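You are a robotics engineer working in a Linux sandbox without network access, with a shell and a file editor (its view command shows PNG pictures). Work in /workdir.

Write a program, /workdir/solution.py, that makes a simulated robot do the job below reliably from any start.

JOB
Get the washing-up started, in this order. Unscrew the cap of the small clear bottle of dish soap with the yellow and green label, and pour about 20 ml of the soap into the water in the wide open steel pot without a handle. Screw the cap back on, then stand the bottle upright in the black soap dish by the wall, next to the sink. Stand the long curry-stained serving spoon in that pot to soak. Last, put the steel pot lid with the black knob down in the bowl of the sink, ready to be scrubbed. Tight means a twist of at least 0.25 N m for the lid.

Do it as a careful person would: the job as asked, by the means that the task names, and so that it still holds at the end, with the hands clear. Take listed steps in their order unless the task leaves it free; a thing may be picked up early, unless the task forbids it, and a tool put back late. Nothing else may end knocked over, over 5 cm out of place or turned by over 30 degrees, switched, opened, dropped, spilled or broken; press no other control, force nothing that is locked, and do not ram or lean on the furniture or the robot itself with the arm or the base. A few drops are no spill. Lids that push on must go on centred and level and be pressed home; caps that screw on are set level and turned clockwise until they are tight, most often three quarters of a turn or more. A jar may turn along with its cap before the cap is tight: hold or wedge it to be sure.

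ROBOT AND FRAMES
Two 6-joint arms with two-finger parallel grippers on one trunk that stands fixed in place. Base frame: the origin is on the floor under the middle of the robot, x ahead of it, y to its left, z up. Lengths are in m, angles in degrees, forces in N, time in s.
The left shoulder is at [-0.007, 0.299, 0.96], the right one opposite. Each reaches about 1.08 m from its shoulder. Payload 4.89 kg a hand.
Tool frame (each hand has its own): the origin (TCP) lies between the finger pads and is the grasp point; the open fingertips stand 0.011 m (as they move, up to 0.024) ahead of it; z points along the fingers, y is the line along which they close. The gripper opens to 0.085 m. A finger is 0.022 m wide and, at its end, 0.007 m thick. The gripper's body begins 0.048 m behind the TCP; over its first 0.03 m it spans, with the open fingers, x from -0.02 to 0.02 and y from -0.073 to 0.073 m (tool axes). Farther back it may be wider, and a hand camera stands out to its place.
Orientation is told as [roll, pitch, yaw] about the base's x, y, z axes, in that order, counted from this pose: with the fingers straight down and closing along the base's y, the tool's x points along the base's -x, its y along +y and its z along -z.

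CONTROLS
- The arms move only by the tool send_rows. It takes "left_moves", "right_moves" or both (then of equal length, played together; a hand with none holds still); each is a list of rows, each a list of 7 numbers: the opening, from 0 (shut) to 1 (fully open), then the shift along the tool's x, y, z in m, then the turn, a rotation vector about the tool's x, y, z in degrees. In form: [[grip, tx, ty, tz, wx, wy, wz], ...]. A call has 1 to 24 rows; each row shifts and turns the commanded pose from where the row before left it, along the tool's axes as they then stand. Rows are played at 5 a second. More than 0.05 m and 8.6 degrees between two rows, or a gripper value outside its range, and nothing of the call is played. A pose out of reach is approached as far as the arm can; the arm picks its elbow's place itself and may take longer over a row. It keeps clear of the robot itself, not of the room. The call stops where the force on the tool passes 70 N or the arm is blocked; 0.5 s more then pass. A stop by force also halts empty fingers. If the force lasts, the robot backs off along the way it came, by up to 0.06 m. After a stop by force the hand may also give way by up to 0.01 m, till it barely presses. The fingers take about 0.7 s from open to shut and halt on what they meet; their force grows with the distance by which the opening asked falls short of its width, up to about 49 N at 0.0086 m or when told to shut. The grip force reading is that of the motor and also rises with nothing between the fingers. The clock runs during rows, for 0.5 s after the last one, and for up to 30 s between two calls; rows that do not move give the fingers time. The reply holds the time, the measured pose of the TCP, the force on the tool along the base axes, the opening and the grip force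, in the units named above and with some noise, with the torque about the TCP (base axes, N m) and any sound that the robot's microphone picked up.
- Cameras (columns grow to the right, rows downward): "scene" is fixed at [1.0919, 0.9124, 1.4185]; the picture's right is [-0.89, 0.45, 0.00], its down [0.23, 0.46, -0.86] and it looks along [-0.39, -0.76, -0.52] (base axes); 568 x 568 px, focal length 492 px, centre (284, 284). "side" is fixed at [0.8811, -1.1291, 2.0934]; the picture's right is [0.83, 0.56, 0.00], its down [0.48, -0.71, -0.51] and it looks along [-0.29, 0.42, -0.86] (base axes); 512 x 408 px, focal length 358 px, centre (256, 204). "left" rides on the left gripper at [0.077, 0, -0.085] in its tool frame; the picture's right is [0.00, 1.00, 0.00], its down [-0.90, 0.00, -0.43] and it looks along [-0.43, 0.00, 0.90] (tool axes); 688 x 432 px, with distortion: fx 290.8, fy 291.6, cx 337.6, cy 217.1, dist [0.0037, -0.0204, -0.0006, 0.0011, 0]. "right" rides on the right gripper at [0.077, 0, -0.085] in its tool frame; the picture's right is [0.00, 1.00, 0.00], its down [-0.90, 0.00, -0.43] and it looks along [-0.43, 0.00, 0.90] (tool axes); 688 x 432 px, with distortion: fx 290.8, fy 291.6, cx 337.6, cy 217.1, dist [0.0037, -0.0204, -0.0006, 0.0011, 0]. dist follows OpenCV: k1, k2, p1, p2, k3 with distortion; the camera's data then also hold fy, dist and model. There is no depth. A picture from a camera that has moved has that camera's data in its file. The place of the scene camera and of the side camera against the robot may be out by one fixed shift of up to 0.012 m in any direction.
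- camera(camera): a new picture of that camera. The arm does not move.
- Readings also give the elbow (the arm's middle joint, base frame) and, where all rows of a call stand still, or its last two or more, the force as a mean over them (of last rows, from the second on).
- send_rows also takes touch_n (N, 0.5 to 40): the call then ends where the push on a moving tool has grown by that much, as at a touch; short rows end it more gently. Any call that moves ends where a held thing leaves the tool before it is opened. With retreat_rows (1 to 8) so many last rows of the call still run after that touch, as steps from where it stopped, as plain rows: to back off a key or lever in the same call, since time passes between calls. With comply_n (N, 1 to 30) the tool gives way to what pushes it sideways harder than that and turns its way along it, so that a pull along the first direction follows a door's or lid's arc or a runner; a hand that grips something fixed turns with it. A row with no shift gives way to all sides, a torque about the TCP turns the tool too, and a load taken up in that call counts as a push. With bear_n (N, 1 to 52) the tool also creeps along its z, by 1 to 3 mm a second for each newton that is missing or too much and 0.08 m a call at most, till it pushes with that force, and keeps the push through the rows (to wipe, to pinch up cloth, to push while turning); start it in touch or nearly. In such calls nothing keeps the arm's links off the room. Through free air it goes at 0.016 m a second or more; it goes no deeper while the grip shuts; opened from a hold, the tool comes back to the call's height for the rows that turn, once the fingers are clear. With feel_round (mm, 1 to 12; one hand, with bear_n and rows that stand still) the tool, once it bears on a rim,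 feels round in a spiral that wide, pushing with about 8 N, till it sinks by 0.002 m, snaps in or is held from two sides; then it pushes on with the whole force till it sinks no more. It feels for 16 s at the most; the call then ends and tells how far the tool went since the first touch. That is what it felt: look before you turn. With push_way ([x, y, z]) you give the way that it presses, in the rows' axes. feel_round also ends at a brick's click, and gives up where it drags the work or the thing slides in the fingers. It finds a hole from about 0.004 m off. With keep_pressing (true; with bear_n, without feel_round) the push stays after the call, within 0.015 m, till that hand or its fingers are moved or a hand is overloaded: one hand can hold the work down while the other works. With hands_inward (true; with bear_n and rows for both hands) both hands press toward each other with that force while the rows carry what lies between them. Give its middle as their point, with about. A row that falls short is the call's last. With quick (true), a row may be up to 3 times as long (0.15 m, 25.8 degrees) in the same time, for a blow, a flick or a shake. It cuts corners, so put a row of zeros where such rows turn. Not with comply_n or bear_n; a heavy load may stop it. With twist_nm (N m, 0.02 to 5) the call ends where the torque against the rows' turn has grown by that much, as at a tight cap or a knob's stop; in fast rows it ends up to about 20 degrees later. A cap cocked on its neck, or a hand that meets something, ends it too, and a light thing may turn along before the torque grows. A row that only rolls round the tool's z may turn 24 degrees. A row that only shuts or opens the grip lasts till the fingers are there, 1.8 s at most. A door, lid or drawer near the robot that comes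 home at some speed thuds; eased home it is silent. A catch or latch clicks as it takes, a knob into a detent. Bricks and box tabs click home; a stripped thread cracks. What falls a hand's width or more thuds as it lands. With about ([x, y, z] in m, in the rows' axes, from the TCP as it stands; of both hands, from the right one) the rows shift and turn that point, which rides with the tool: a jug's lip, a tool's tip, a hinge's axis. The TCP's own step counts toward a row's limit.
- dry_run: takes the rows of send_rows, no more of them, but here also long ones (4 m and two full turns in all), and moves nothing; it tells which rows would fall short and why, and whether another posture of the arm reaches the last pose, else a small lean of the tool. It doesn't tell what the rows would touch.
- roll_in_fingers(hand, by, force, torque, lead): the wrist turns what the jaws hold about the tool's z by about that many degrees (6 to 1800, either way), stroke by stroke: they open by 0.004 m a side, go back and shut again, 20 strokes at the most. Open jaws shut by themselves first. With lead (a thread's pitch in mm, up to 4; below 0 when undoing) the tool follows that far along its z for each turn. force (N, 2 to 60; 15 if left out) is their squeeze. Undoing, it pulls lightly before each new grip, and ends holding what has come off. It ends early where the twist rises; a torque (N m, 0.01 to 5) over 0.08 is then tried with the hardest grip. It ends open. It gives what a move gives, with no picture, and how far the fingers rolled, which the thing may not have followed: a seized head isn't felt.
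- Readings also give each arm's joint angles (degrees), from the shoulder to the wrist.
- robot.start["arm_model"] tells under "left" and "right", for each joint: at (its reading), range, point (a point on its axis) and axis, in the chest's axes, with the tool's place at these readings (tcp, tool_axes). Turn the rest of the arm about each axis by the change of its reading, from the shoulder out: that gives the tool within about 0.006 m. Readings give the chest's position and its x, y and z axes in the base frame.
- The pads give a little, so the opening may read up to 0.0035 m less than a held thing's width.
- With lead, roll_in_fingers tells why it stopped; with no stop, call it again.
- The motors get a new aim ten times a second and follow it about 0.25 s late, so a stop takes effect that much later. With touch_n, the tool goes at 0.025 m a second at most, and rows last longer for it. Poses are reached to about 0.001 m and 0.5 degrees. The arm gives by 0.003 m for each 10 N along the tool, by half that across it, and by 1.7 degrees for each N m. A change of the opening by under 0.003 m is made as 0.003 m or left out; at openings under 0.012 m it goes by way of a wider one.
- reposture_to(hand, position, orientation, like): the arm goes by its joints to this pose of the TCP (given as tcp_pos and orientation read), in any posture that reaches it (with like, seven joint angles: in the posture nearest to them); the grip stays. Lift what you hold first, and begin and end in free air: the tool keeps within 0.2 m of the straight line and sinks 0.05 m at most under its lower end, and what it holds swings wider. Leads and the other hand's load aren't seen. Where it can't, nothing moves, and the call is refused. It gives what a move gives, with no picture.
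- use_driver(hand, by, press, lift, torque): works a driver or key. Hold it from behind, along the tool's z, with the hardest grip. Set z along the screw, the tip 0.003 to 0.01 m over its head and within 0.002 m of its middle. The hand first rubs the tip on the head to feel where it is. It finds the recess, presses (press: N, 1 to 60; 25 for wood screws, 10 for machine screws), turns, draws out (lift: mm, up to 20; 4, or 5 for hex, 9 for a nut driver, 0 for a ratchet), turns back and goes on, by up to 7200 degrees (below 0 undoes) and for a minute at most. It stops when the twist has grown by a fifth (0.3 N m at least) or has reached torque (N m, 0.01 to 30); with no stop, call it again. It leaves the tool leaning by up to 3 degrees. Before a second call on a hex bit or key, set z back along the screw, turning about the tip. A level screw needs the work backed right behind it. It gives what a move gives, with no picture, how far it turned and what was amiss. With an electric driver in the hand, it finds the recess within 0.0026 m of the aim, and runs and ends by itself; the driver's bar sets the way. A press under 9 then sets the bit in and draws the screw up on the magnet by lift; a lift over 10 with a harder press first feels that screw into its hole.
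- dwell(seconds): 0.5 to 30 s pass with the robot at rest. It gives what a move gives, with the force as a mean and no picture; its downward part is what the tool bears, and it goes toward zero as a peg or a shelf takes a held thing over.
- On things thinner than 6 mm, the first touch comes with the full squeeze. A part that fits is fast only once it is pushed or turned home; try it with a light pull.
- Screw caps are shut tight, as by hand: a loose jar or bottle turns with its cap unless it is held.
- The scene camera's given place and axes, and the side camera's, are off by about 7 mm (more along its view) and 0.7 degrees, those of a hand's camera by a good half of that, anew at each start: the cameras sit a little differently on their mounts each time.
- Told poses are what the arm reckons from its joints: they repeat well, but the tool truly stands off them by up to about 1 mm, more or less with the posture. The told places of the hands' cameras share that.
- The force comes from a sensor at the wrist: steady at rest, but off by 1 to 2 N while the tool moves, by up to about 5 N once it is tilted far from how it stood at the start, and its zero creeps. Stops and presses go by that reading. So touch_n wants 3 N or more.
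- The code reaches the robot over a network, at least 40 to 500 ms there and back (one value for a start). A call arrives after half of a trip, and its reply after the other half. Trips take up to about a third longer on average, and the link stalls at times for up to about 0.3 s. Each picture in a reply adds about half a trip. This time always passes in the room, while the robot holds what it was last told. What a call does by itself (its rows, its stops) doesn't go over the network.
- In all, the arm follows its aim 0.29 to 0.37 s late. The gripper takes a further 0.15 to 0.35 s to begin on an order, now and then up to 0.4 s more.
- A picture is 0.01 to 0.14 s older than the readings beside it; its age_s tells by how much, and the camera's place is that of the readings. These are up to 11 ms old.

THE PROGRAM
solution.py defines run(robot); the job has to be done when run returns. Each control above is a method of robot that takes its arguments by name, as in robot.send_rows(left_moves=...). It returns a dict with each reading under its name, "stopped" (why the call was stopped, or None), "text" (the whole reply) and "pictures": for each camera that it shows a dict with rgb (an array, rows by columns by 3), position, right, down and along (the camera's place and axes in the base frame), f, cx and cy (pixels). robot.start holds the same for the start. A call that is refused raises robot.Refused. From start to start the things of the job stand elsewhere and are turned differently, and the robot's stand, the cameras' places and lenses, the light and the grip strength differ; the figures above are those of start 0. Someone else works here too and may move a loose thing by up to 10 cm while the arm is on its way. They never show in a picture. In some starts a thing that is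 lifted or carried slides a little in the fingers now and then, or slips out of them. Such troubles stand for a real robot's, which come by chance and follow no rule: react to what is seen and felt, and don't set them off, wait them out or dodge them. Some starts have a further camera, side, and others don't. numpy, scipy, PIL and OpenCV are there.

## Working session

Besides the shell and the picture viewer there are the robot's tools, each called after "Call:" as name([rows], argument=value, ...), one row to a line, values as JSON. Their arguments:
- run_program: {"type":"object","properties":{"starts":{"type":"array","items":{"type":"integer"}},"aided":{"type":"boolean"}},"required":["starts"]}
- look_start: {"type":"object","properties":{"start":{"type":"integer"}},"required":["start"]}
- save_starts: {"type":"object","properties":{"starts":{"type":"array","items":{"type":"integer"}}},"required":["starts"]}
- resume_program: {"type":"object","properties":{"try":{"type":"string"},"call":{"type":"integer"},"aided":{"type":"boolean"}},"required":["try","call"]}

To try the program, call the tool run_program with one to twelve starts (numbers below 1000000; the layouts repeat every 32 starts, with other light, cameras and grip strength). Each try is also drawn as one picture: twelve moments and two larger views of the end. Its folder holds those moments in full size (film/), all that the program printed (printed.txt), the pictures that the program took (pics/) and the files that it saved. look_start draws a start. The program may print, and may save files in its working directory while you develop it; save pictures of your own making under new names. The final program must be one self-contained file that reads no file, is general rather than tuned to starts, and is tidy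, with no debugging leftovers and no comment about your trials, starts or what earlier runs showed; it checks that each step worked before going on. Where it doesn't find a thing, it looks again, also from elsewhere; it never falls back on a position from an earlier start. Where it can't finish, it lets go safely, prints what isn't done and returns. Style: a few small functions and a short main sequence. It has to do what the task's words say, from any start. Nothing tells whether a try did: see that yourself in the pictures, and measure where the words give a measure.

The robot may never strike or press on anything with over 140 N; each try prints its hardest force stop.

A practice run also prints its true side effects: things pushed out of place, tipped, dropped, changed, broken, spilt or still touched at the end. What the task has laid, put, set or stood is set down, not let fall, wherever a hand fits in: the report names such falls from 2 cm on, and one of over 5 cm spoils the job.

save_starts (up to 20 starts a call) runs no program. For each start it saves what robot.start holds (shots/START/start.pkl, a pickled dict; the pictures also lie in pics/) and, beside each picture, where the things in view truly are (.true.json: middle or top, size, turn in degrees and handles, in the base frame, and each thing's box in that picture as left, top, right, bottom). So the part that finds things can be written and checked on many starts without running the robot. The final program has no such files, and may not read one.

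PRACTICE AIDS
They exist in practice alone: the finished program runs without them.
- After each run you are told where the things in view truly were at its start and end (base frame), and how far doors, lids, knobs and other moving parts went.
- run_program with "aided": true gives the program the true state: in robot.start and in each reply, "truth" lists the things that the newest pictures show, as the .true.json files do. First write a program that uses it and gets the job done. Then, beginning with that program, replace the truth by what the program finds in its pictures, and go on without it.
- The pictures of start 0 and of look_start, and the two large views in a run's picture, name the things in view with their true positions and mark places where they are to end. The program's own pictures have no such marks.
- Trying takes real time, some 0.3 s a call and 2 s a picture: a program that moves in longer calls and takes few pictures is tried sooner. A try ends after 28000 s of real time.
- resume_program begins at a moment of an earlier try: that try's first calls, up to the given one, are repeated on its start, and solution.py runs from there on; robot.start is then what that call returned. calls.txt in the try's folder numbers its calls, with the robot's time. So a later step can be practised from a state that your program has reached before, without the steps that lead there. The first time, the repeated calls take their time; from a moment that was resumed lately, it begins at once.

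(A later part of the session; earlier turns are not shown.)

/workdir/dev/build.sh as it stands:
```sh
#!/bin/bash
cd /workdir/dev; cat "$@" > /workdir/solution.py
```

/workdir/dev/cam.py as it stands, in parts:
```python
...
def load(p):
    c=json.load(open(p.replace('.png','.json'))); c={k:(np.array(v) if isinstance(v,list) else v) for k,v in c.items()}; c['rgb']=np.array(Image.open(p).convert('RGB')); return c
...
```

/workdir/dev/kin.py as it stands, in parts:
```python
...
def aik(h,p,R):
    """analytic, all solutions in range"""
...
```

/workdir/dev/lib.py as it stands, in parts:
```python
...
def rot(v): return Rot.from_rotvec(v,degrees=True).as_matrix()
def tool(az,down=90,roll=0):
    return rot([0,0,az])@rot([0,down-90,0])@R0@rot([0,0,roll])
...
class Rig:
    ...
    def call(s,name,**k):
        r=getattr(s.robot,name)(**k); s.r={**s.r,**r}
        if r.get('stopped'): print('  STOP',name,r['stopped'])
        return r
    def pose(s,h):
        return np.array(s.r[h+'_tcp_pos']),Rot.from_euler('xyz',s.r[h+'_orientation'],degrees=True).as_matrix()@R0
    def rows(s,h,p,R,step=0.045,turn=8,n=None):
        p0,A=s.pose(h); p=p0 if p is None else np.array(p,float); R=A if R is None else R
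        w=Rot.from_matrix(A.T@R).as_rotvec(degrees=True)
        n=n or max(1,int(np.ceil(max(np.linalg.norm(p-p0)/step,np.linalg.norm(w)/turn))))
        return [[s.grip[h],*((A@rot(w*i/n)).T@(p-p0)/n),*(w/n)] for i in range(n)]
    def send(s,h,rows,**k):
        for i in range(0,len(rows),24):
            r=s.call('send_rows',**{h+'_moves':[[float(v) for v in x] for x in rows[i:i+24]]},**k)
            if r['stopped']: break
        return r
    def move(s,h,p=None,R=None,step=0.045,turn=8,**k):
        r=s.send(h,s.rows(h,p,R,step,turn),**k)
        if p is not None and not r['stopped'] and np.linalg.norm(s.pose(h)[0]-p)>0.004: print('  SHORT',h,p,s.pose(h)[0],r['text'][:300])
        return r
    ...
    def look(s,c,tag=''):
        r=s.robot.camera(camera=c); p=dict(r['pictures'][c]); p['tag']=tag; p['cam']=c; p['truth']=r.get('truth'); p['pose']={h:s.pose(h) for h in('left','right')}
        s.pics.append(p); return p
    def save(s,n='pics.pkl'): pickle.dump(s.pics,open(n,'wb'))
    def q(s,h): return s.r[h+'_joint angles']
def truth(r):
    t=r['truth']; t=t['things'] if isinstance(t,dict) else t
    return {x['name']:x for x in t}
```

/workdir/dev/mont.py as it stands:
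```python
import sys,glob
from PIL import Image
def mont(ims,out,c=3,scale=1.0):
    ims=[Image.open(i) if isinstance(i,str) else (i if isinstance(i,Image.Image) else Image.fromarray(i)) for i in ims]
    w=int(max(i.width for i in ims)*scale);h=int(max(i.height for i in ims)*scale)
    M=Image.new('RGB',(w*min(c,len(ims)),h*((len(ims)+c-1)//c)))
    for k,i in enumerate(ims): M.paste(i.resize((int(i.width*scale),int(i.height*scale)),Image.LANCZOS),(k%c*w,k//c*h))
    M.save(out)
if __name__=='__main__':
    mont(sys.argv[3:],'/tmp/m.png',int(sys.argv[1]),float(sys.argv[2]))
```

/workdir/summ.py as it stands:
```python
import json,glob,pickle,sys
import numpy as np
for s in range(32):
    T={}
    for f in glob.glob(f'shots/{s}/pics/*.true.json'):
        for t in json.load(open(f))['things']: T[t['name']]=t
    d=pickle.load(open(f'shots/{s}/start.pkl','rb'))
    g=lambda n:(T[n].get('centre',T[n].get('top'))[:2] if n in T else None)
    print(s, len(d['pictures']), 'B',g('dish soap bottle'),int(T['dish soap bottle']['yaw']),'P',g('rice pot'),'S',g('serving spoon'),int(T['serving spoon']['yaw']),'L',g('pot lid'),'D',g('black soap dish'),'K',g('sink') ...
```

View /tmp/m.png

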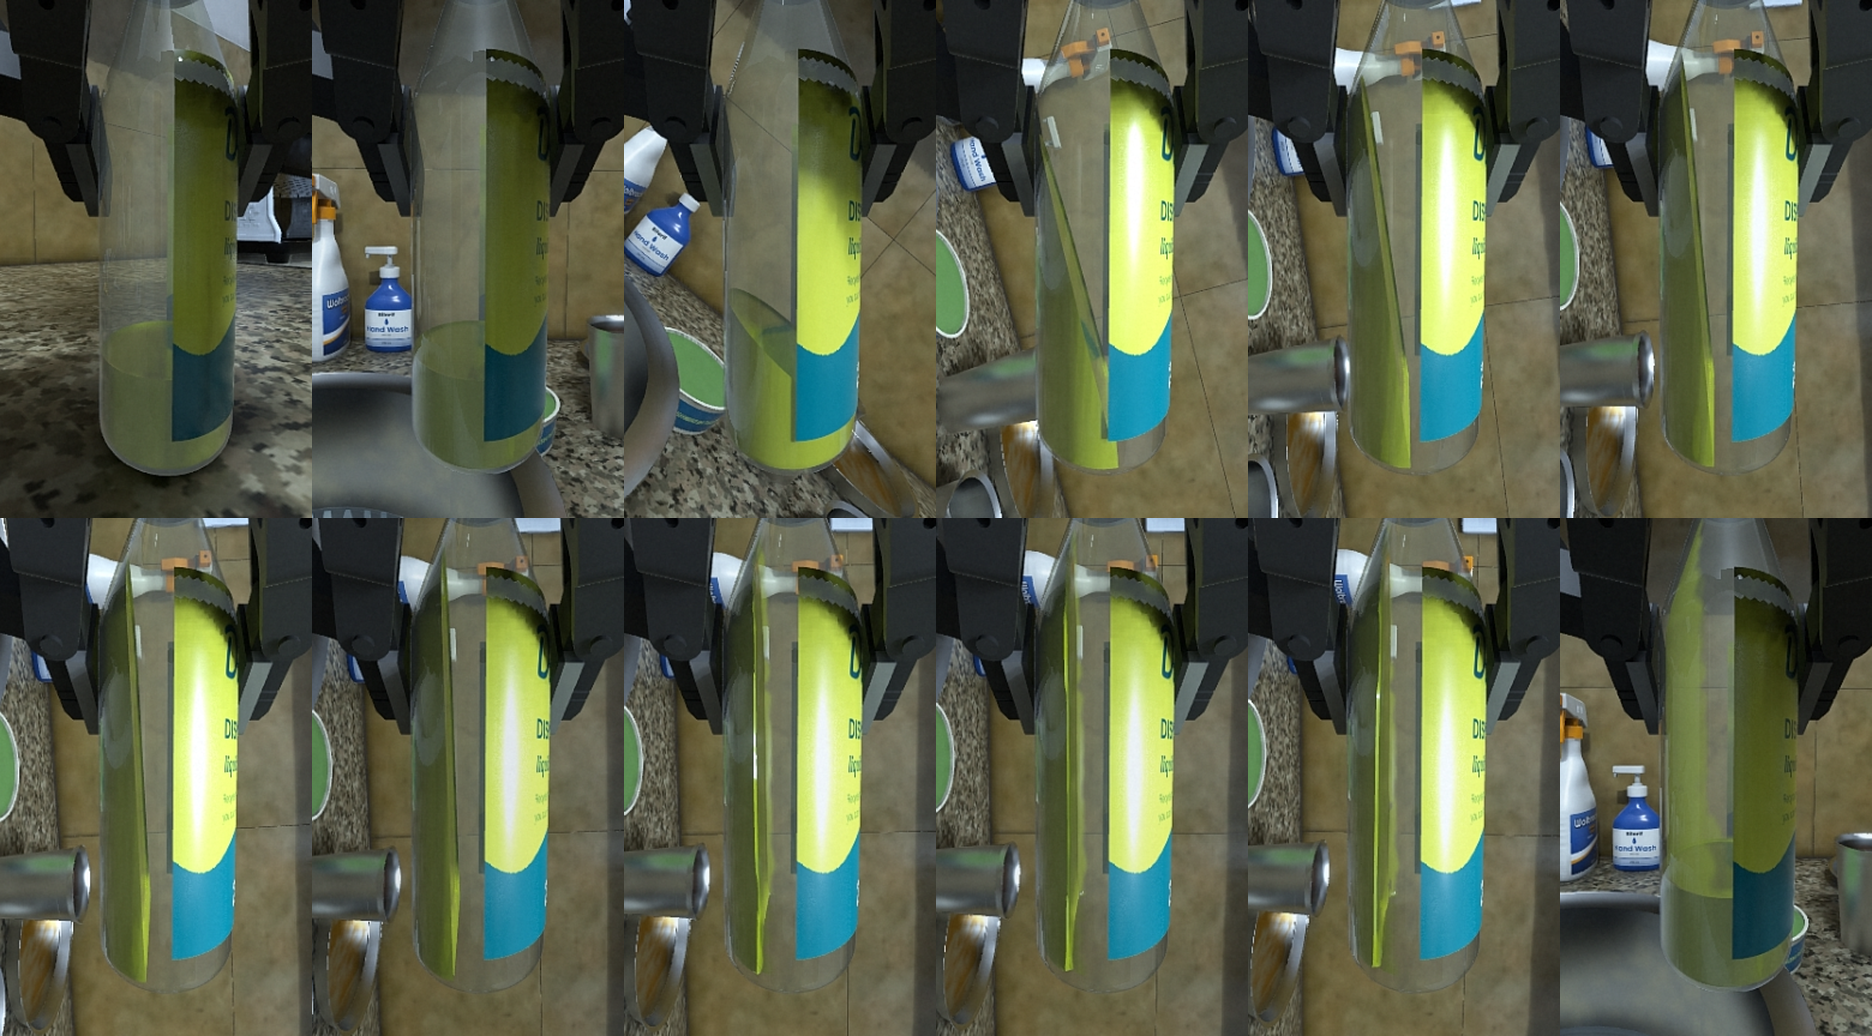

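View /tmp/m2.png

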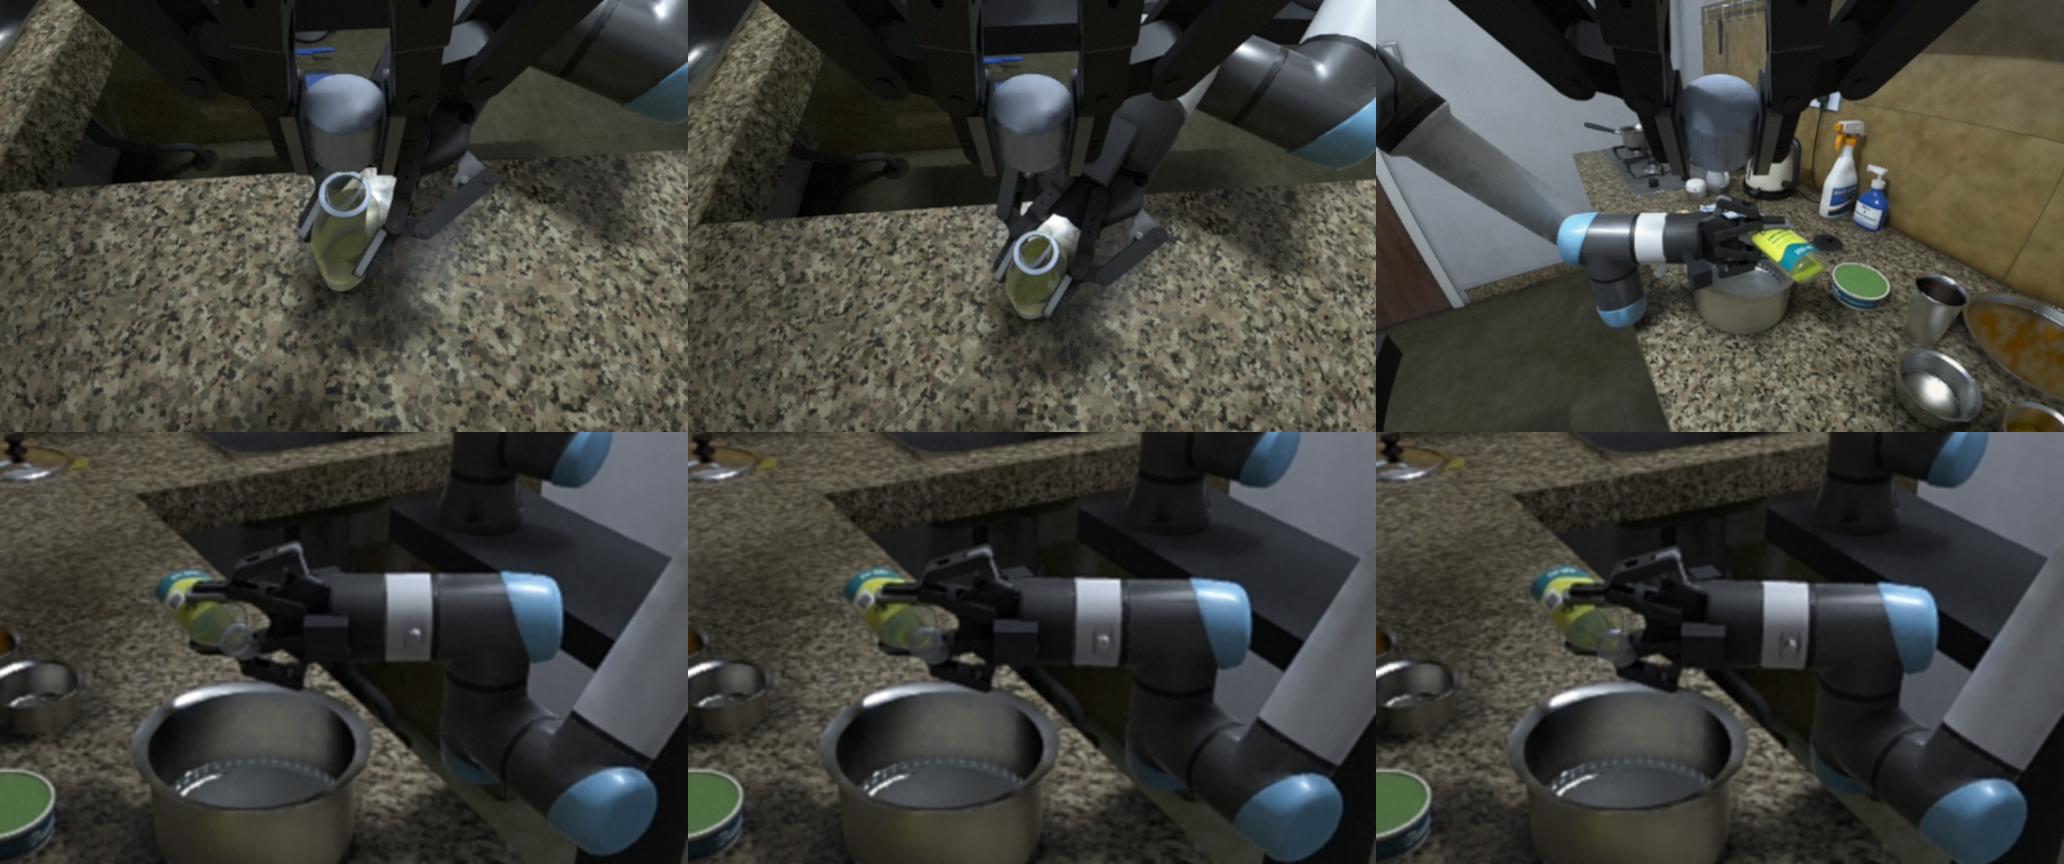

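```bash
cd /workdir/dev; sed -n 37,47p ../runs/005_start0/calls.txt; cat > e4.py <<'EOF'
import time
def show(g,h): print(' ',g.r['clock'],h,g.pose(h)[0],g.r[h+'_orientation'],'F',g.r[h+'_wrist_force'],'T',g.r[h+'_torque'],'w',g.r[h+'_width'],g.r[h+'_gripper_force'])
def extra(r): return [l for l in r['text'].split('\n') if not l.startswith(('left_','right_','chest','clock'))]
def pour_pose(pot,az,t):
    f=rot([0,0,az])[:,0]; l=rot([0,0,az])[:,1]; k=min(t,90)/90
    return np.r_[pot[:2],0.955+0.11-0.03*k]-0.075*l, rot(-t*f)@tool(az-20*k,30)
def tilt(g,pot,t0,t1,rate=8):
    n=int(np.ceil(abs(t1-t0)/rate*1.05)); rows=[]; p0,A=g.pose('left')
    for t in np.linspace(t0,t1,n+1)[1:]:
        p,R=pour_pose(pot,0,t); rows.append([g.grip['left'],*(A.T@(p-p0)),*Rot.from_matrix(A.T@R).as_rotvec(degrees=True)]); p0,A=p,R
    return g.send('left',rows)
def run(robot):
    g=Rig(robot); g.grip['left']=0.03/0.085; g.grip['right']=0.2
    pot=np.array([0.8,0.25]); t00=time.time()
    g.look('left','before')
    for t,d in ((93,3),(96,3),(99,3),(99,3),(102,3)):
        tilt(g,pot,0,t); print(t,time.time()-t00,g.q('left'))
        r=g.call('dwell',seconds=d); print(t,extra(r),r['left_mean force']); p=g.look('left',f'tilt {t}'); g.look('scene',f'tilt {t}')
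        tilt(g,pot,t,0); g.call('dwell',seconds=1); g.look('left',f'after {t}')
    g.call('dwell',seconds=10); g.look('left',f'after 10'); g.call('dwell',seconds=30); g.look('left',f'after 40');print(time.time()-t00)
    g.save()
EOF
./build.sh lib.py e4.py; python3 -c "
from kin import *
from lib import rot
np.set_printoptions(precision=3,suppress=True)
for s in (20,-20):
  R=rot([-95,0,0])@tool(s,30); print(R[:,2],aik('left',[0.8,0.175,1.035],R))
"
```

```text
37 86.9 s send_rows
38 87.1 s camera
39 92.6 s send_rows
40 94.5 s send_rows
41 98.6 s send_rows
42 98.8 s camera
43 102.2 s send_rows
44 105.1 s send_rows
45 106.9 s dwell
46 107.1 s camera
47 109.9 s send_rows
[ 0.814 -0.524 -0.251] [array([ -1.671,  36.998, 102.696, 212.206,  56.81 ,  94.928]), array([ -1.671,  28.673,  82.509,   3.693, -56.81 , -85.072])]
[ 0.814 -0.472  0.339] [array([ -0.348,  58.028,  87.785, 258.479,  61.497,  95.483]), array([ -0.348,  31.926, 102.704,  67.295, -61.497, -84.517])]
```

```bash
cd /workdir/dev; sed -i 's/az-20\*k/az+20*k/' e4.py; ./build.sh lib.py e4.py
```

```text
(no output)
```

Call:
resume_program(try="005_start0", call=43, aided=true)

```text
start 0: the program ran to its end; ended at 213 s after 40 calls; force stops 0; side effects: dish soap is still touched; dish soap/cap is still touched; picture: runs/006_start0/film.png
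truly, at the start (base frame, m): dish soap bottle middle [0.697, -0.003, 0.93], turned 21.0 degrees; rice pot middle [0.8, 0.25, 0.902], turned -180.0 degrees; black soap dish top [0.555, -1.184, 0.854], turned 180.0 degrees; serving spoon middle [0.754, 0.498, 0.861], turned 56.0 degrees; pot lid middle [0.739, -0.95, 0.878], turned -83.0 degrees; sink top [0.14, -1.0, 0.68], turned -180.0 degrees; lid middle [0.697, -0.003, 1.002], turned 21.0 degrees
truly, at the end (base frame, m): dish soap bottle middle [0.798, 0.175, 1.061], turned -9.0 degrees; rice pot middle [0.8, 0.25, 0.902], turned -180.0 degrees; black soap dish top [0.555, -1.184, 0.854], turned 180.0 degrees; serving spoon middle [0.754, 0.498, 0.861], turned 56.0 degrees; pot lid middle [0.739, -0.95, 0.878], turned -83.0 degrees; sink top [0.14, -1.0, 0.68], turned -180.0 degrees; lid middle [0.62, 0.001, 1.249], turned -127.0 degrees; dishwash paste tub middle [1.008, 0.145, 0.868], turned -180.0 degrees; tea tumbler middle [1.025, 0.025, 0.901], turned -180.0 degrees; curd bowl middle [0.925, -0.045, 0.872], turned -180.0 degrees; sponge middle [0.955, 0.39, 0.866]; sink plug middle [1.085, 0.295, 0.863], turned -180.0 degrees; dal bowl middle [0.965, -0.165, 0.872], turned -180.0 degrees; spray bottle trigger middle [1.188, 0.4, 1.075], turned to -0.0 degrees (shut 0.0, open 20.0)
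truly, parts that move: spray bottle trigger turns from 0 (shut) to 20 (open) degrees: -0 at the start, -0 to -0 on the way, -0 at the end
93 11.076200485229492 [-1.5, 36.2, 0.0, 103.0, 210.2, 57.5, 92.8]
93 [] [1.12, -1.35, 5.49]
96 59.136492013931274 [-1.9, 37.3, 0.0, 102.7, 213.0, 56.0, 95.7]
96 [] [0.93, -1.31, 4.77]
99 124.91375517845154 [-2.2, 38.4, 0.0, 102.3, 215.6, 55.1, 99.2]
99 [] [1.75, -1.03, 5.45]
99 183.86656069755554 [-2.2, 38.4, 0.0, 102.3, 215.7, 54.9, 99.1]
99 [] [1.46, -1.74, 5.18]
102 256.6520652770996 [-2.4, 39.4, 0.0, 101.9, 218.0, 54.3, 102.8]
102 [] [1.28, -0.88, 5.21]
453.27568006515503
```

```bash
cd /workdir/dev; python3 -c "
from cam import *
from mont import mont
P=pickle.load(open('../runs/006_start0/pics.pkl','rb'))
L=[p for p in P if p['cam']=='left']
print([p['tag'] for p in L]); print([np.round(p['pose']['left'][0],4) for p in L])
mont([p['rgb'][::-1,::-1][:,260:450] for p in L],'/tmp/m.png',7,1.3)
S=[p for p in P if p['cam']=='scene']
mont([cv2.resize(p['rgb'][200:366,170:340],None,fx=2,fy=2) for p in S],'/tmp/m2.png',5,1)
"
```

```text
['before', 'tilt 93', 'after 93', 'tilt 96', 'after 96', 'tilt 99', 'after 99', 'tilt 99', 'after 99', 'tilt 102', 'after 102', 'after 10', 'after 40']
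[array([0.7991, 0.1757, 1.0644]), array([0.7998, 0.1753, 1.0347]), array([0.8001, 0.1746, 1.0655]), array([0.7994, 0.1753, 1.0347]), array([0.8006, 0.1747, 1.0652]), array([0.7999, 0.1751, 1.035 ]), array([0.8003, 0.1749, 1.0651]), array([0.7998, 0.1753, 1.0348]), array([0.8003, 0.1746, 1.0651]), array([0.8002, 0.1759, 1.0342]), array([0.8003, 0.1745, 1.0658]), array([0.8003, 0.1745, 1.0658]), array([0.8003, 0.1745, 1.0658])]
```

View /tmp/m.png

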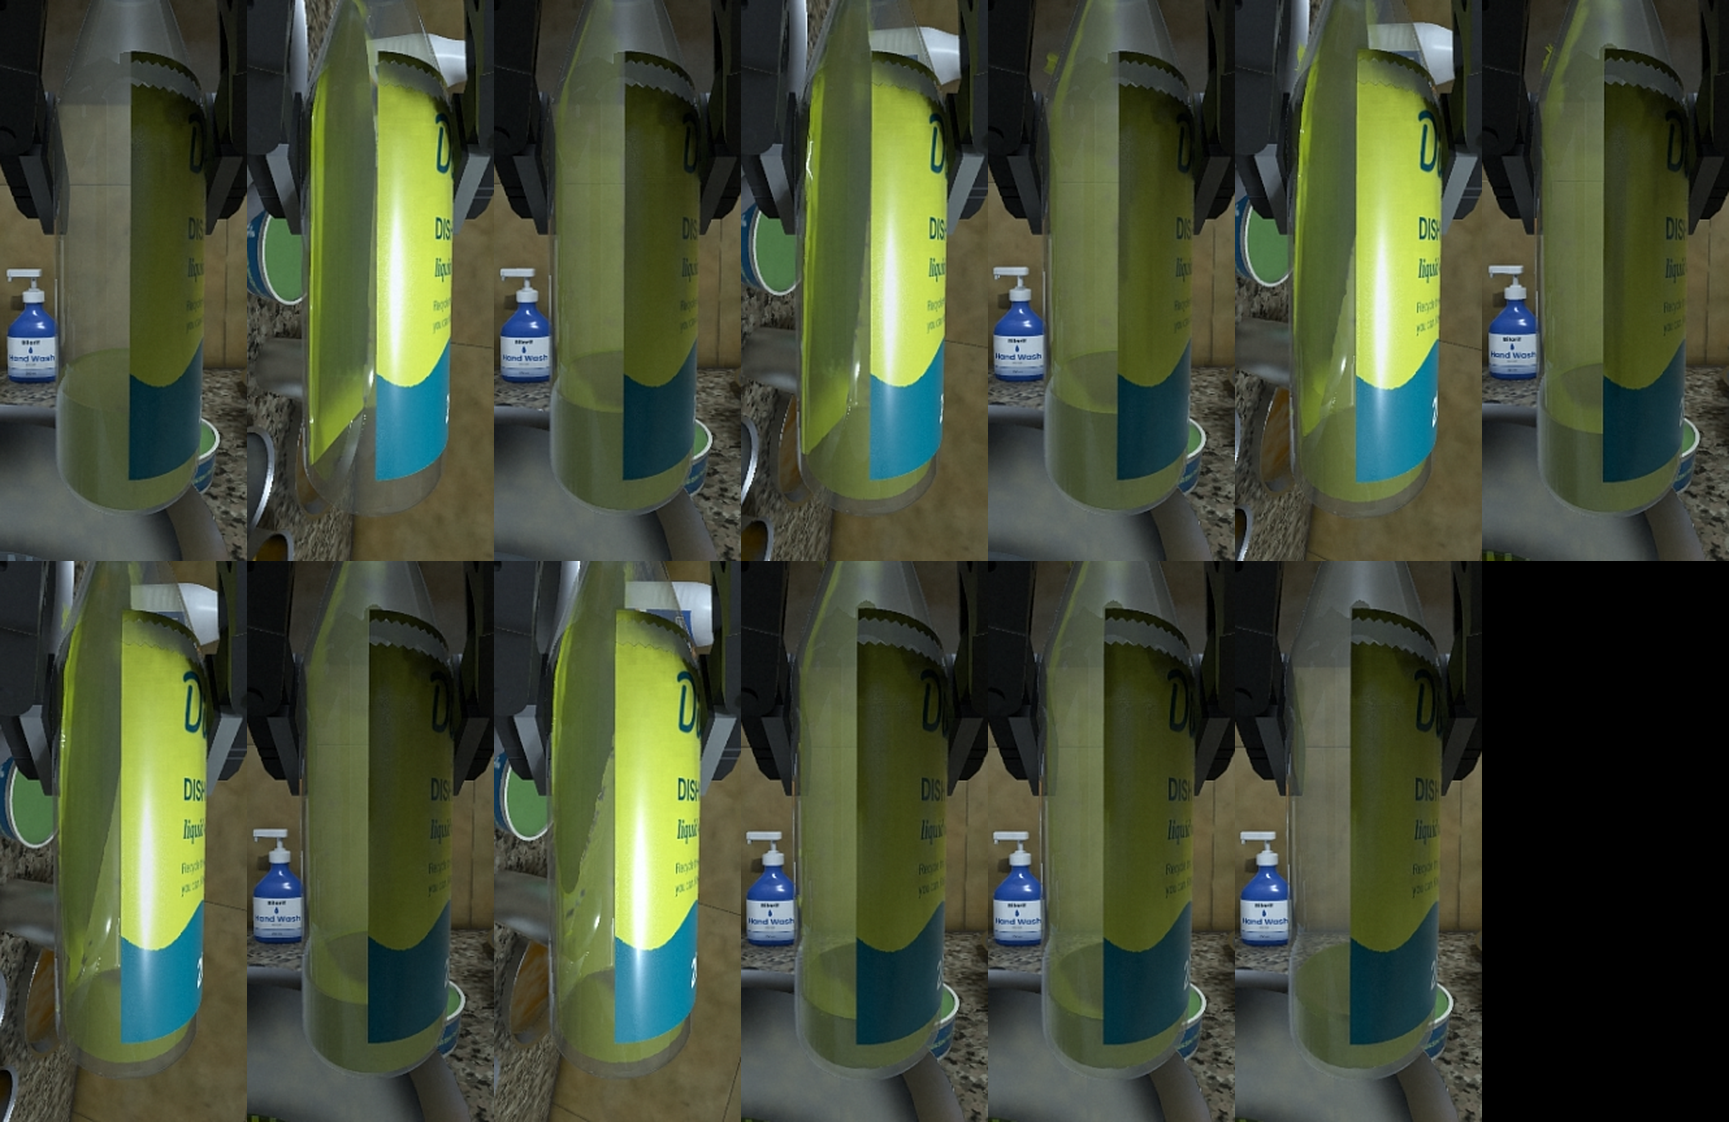

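View /tmp/m2.png

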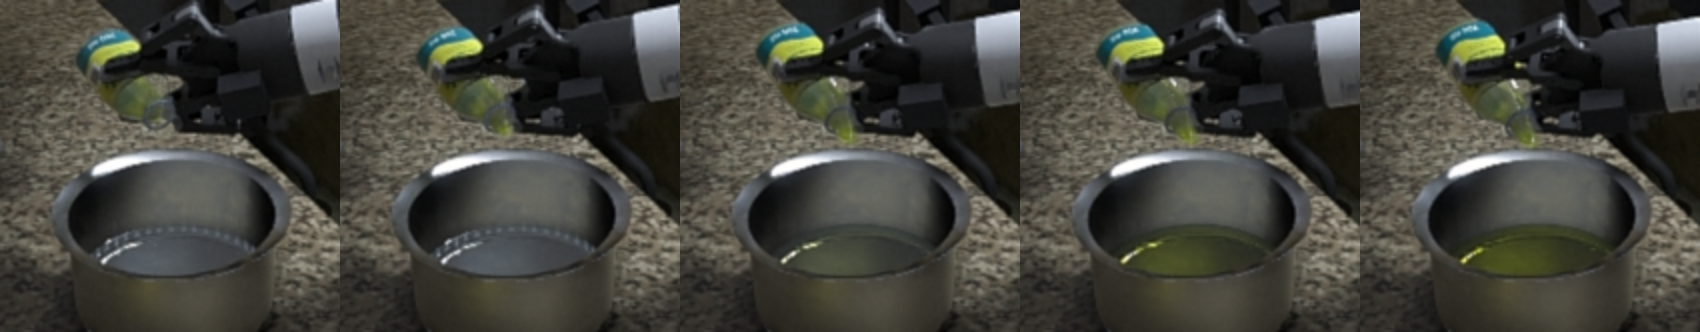

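```bash
cd /workdir/dev
cat > e5.py <<'EOF'
import time
SH={'left':np.array([0.06,0.42]),'right':np.array([0.06,-0.42])}
def azim(h,p):
    d=p[:2]-SH[h]; r=np.linalg.norm(d); return np.degrees(np.arctan2(d[1],d[0])+(1 if h=='left' else -1)*np.arcsin(0.134/r)),r
def lean(r): return float(np.interp(r,[0.86,0.94,0.99,1.03,1.06],[90,72,58,44,30]))
def run(robot):
    t0=time.time(); g=Rig(robot); T={}
    def look(h,tag):
        p=g.look(h,tag)
        for k,v in truth(p).items():
            if k in T and np.linalg.norm(np.array(v.get('centre',v.get('top'))[:2])-T[k].get('centre',T[k].get('top'))[:2])>0.003: print('MOVED',k,T[k].get('centre'),v.get('centre'),T[k]['yaw'],v['yaw'],tag)
            T[k]=v
    T.update(truth(robot.start))
    g.move('left',[0.70,0.36,1.22],tool(0)); look('left','survey')
    g.move('right',[0.70,-0.1,1.27],tool(10)); look('right','survey')
    s=T['serving spoon']; y=s['yaw']; c=np.array(s['centre']); a,_=azim('left',c); y=a+np.clip((y-a+180)%360-180,-165,165)
    e=rot([0,0,y])[:,0]
    g.move('left',R=tool((y+0)/2)); g.move('left',np.r_[c[:2],1.05]-0.03*e,tool(y)); look('left','spoon')
    g.move('left',[0.6,0.5,1.2],tool(y/2)); g.move('left',R=tool(0))
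    b=np.array(T['dish soap bottle']['centre']); h=min(SH,key=lambda k:azim(k,b)[1]-0.1*(k=='right')); a,r=azim(h,b); A=tool(a,lean(r))
    if h=='left': g.move('right',[0.55,-0.5,1.22],tool(-20))
    g.move(h,np.r_[b[:2],1.04]-0.07*A[:,2],A); look(h,'cap')
    if h=='left': g.move('left',[0.6,0.5,1.2],tool(0))
    g.move('right',[0.6,-0.5,1.2],tool(-20))
    g.move('right',[0.62,-0.9,1.2],tool(-50)); look('right','lid survey')
    c=np.array(T['pot lid']['centre']); a,r=azim('right',c); A=tool(a,lean(r))
    g.move('right',np.r_[c[:2],0.92]-0.1*A[:,2],A); look('right','lid')
    g.move('right',[0.5,-1.1,1.15],tool(-70,75)); look('right','dish')
    g.move('right',[0.4,-0.92,1.2],tool(-90,85))
    g.move('right',[0.16,-0.92,1.22],tool(-90,85)); look('right','sink')
    g.save(); print('wall',t0,time.time())
EOF
./build.sh lib.py e5.py
```

```text
(no output)
```

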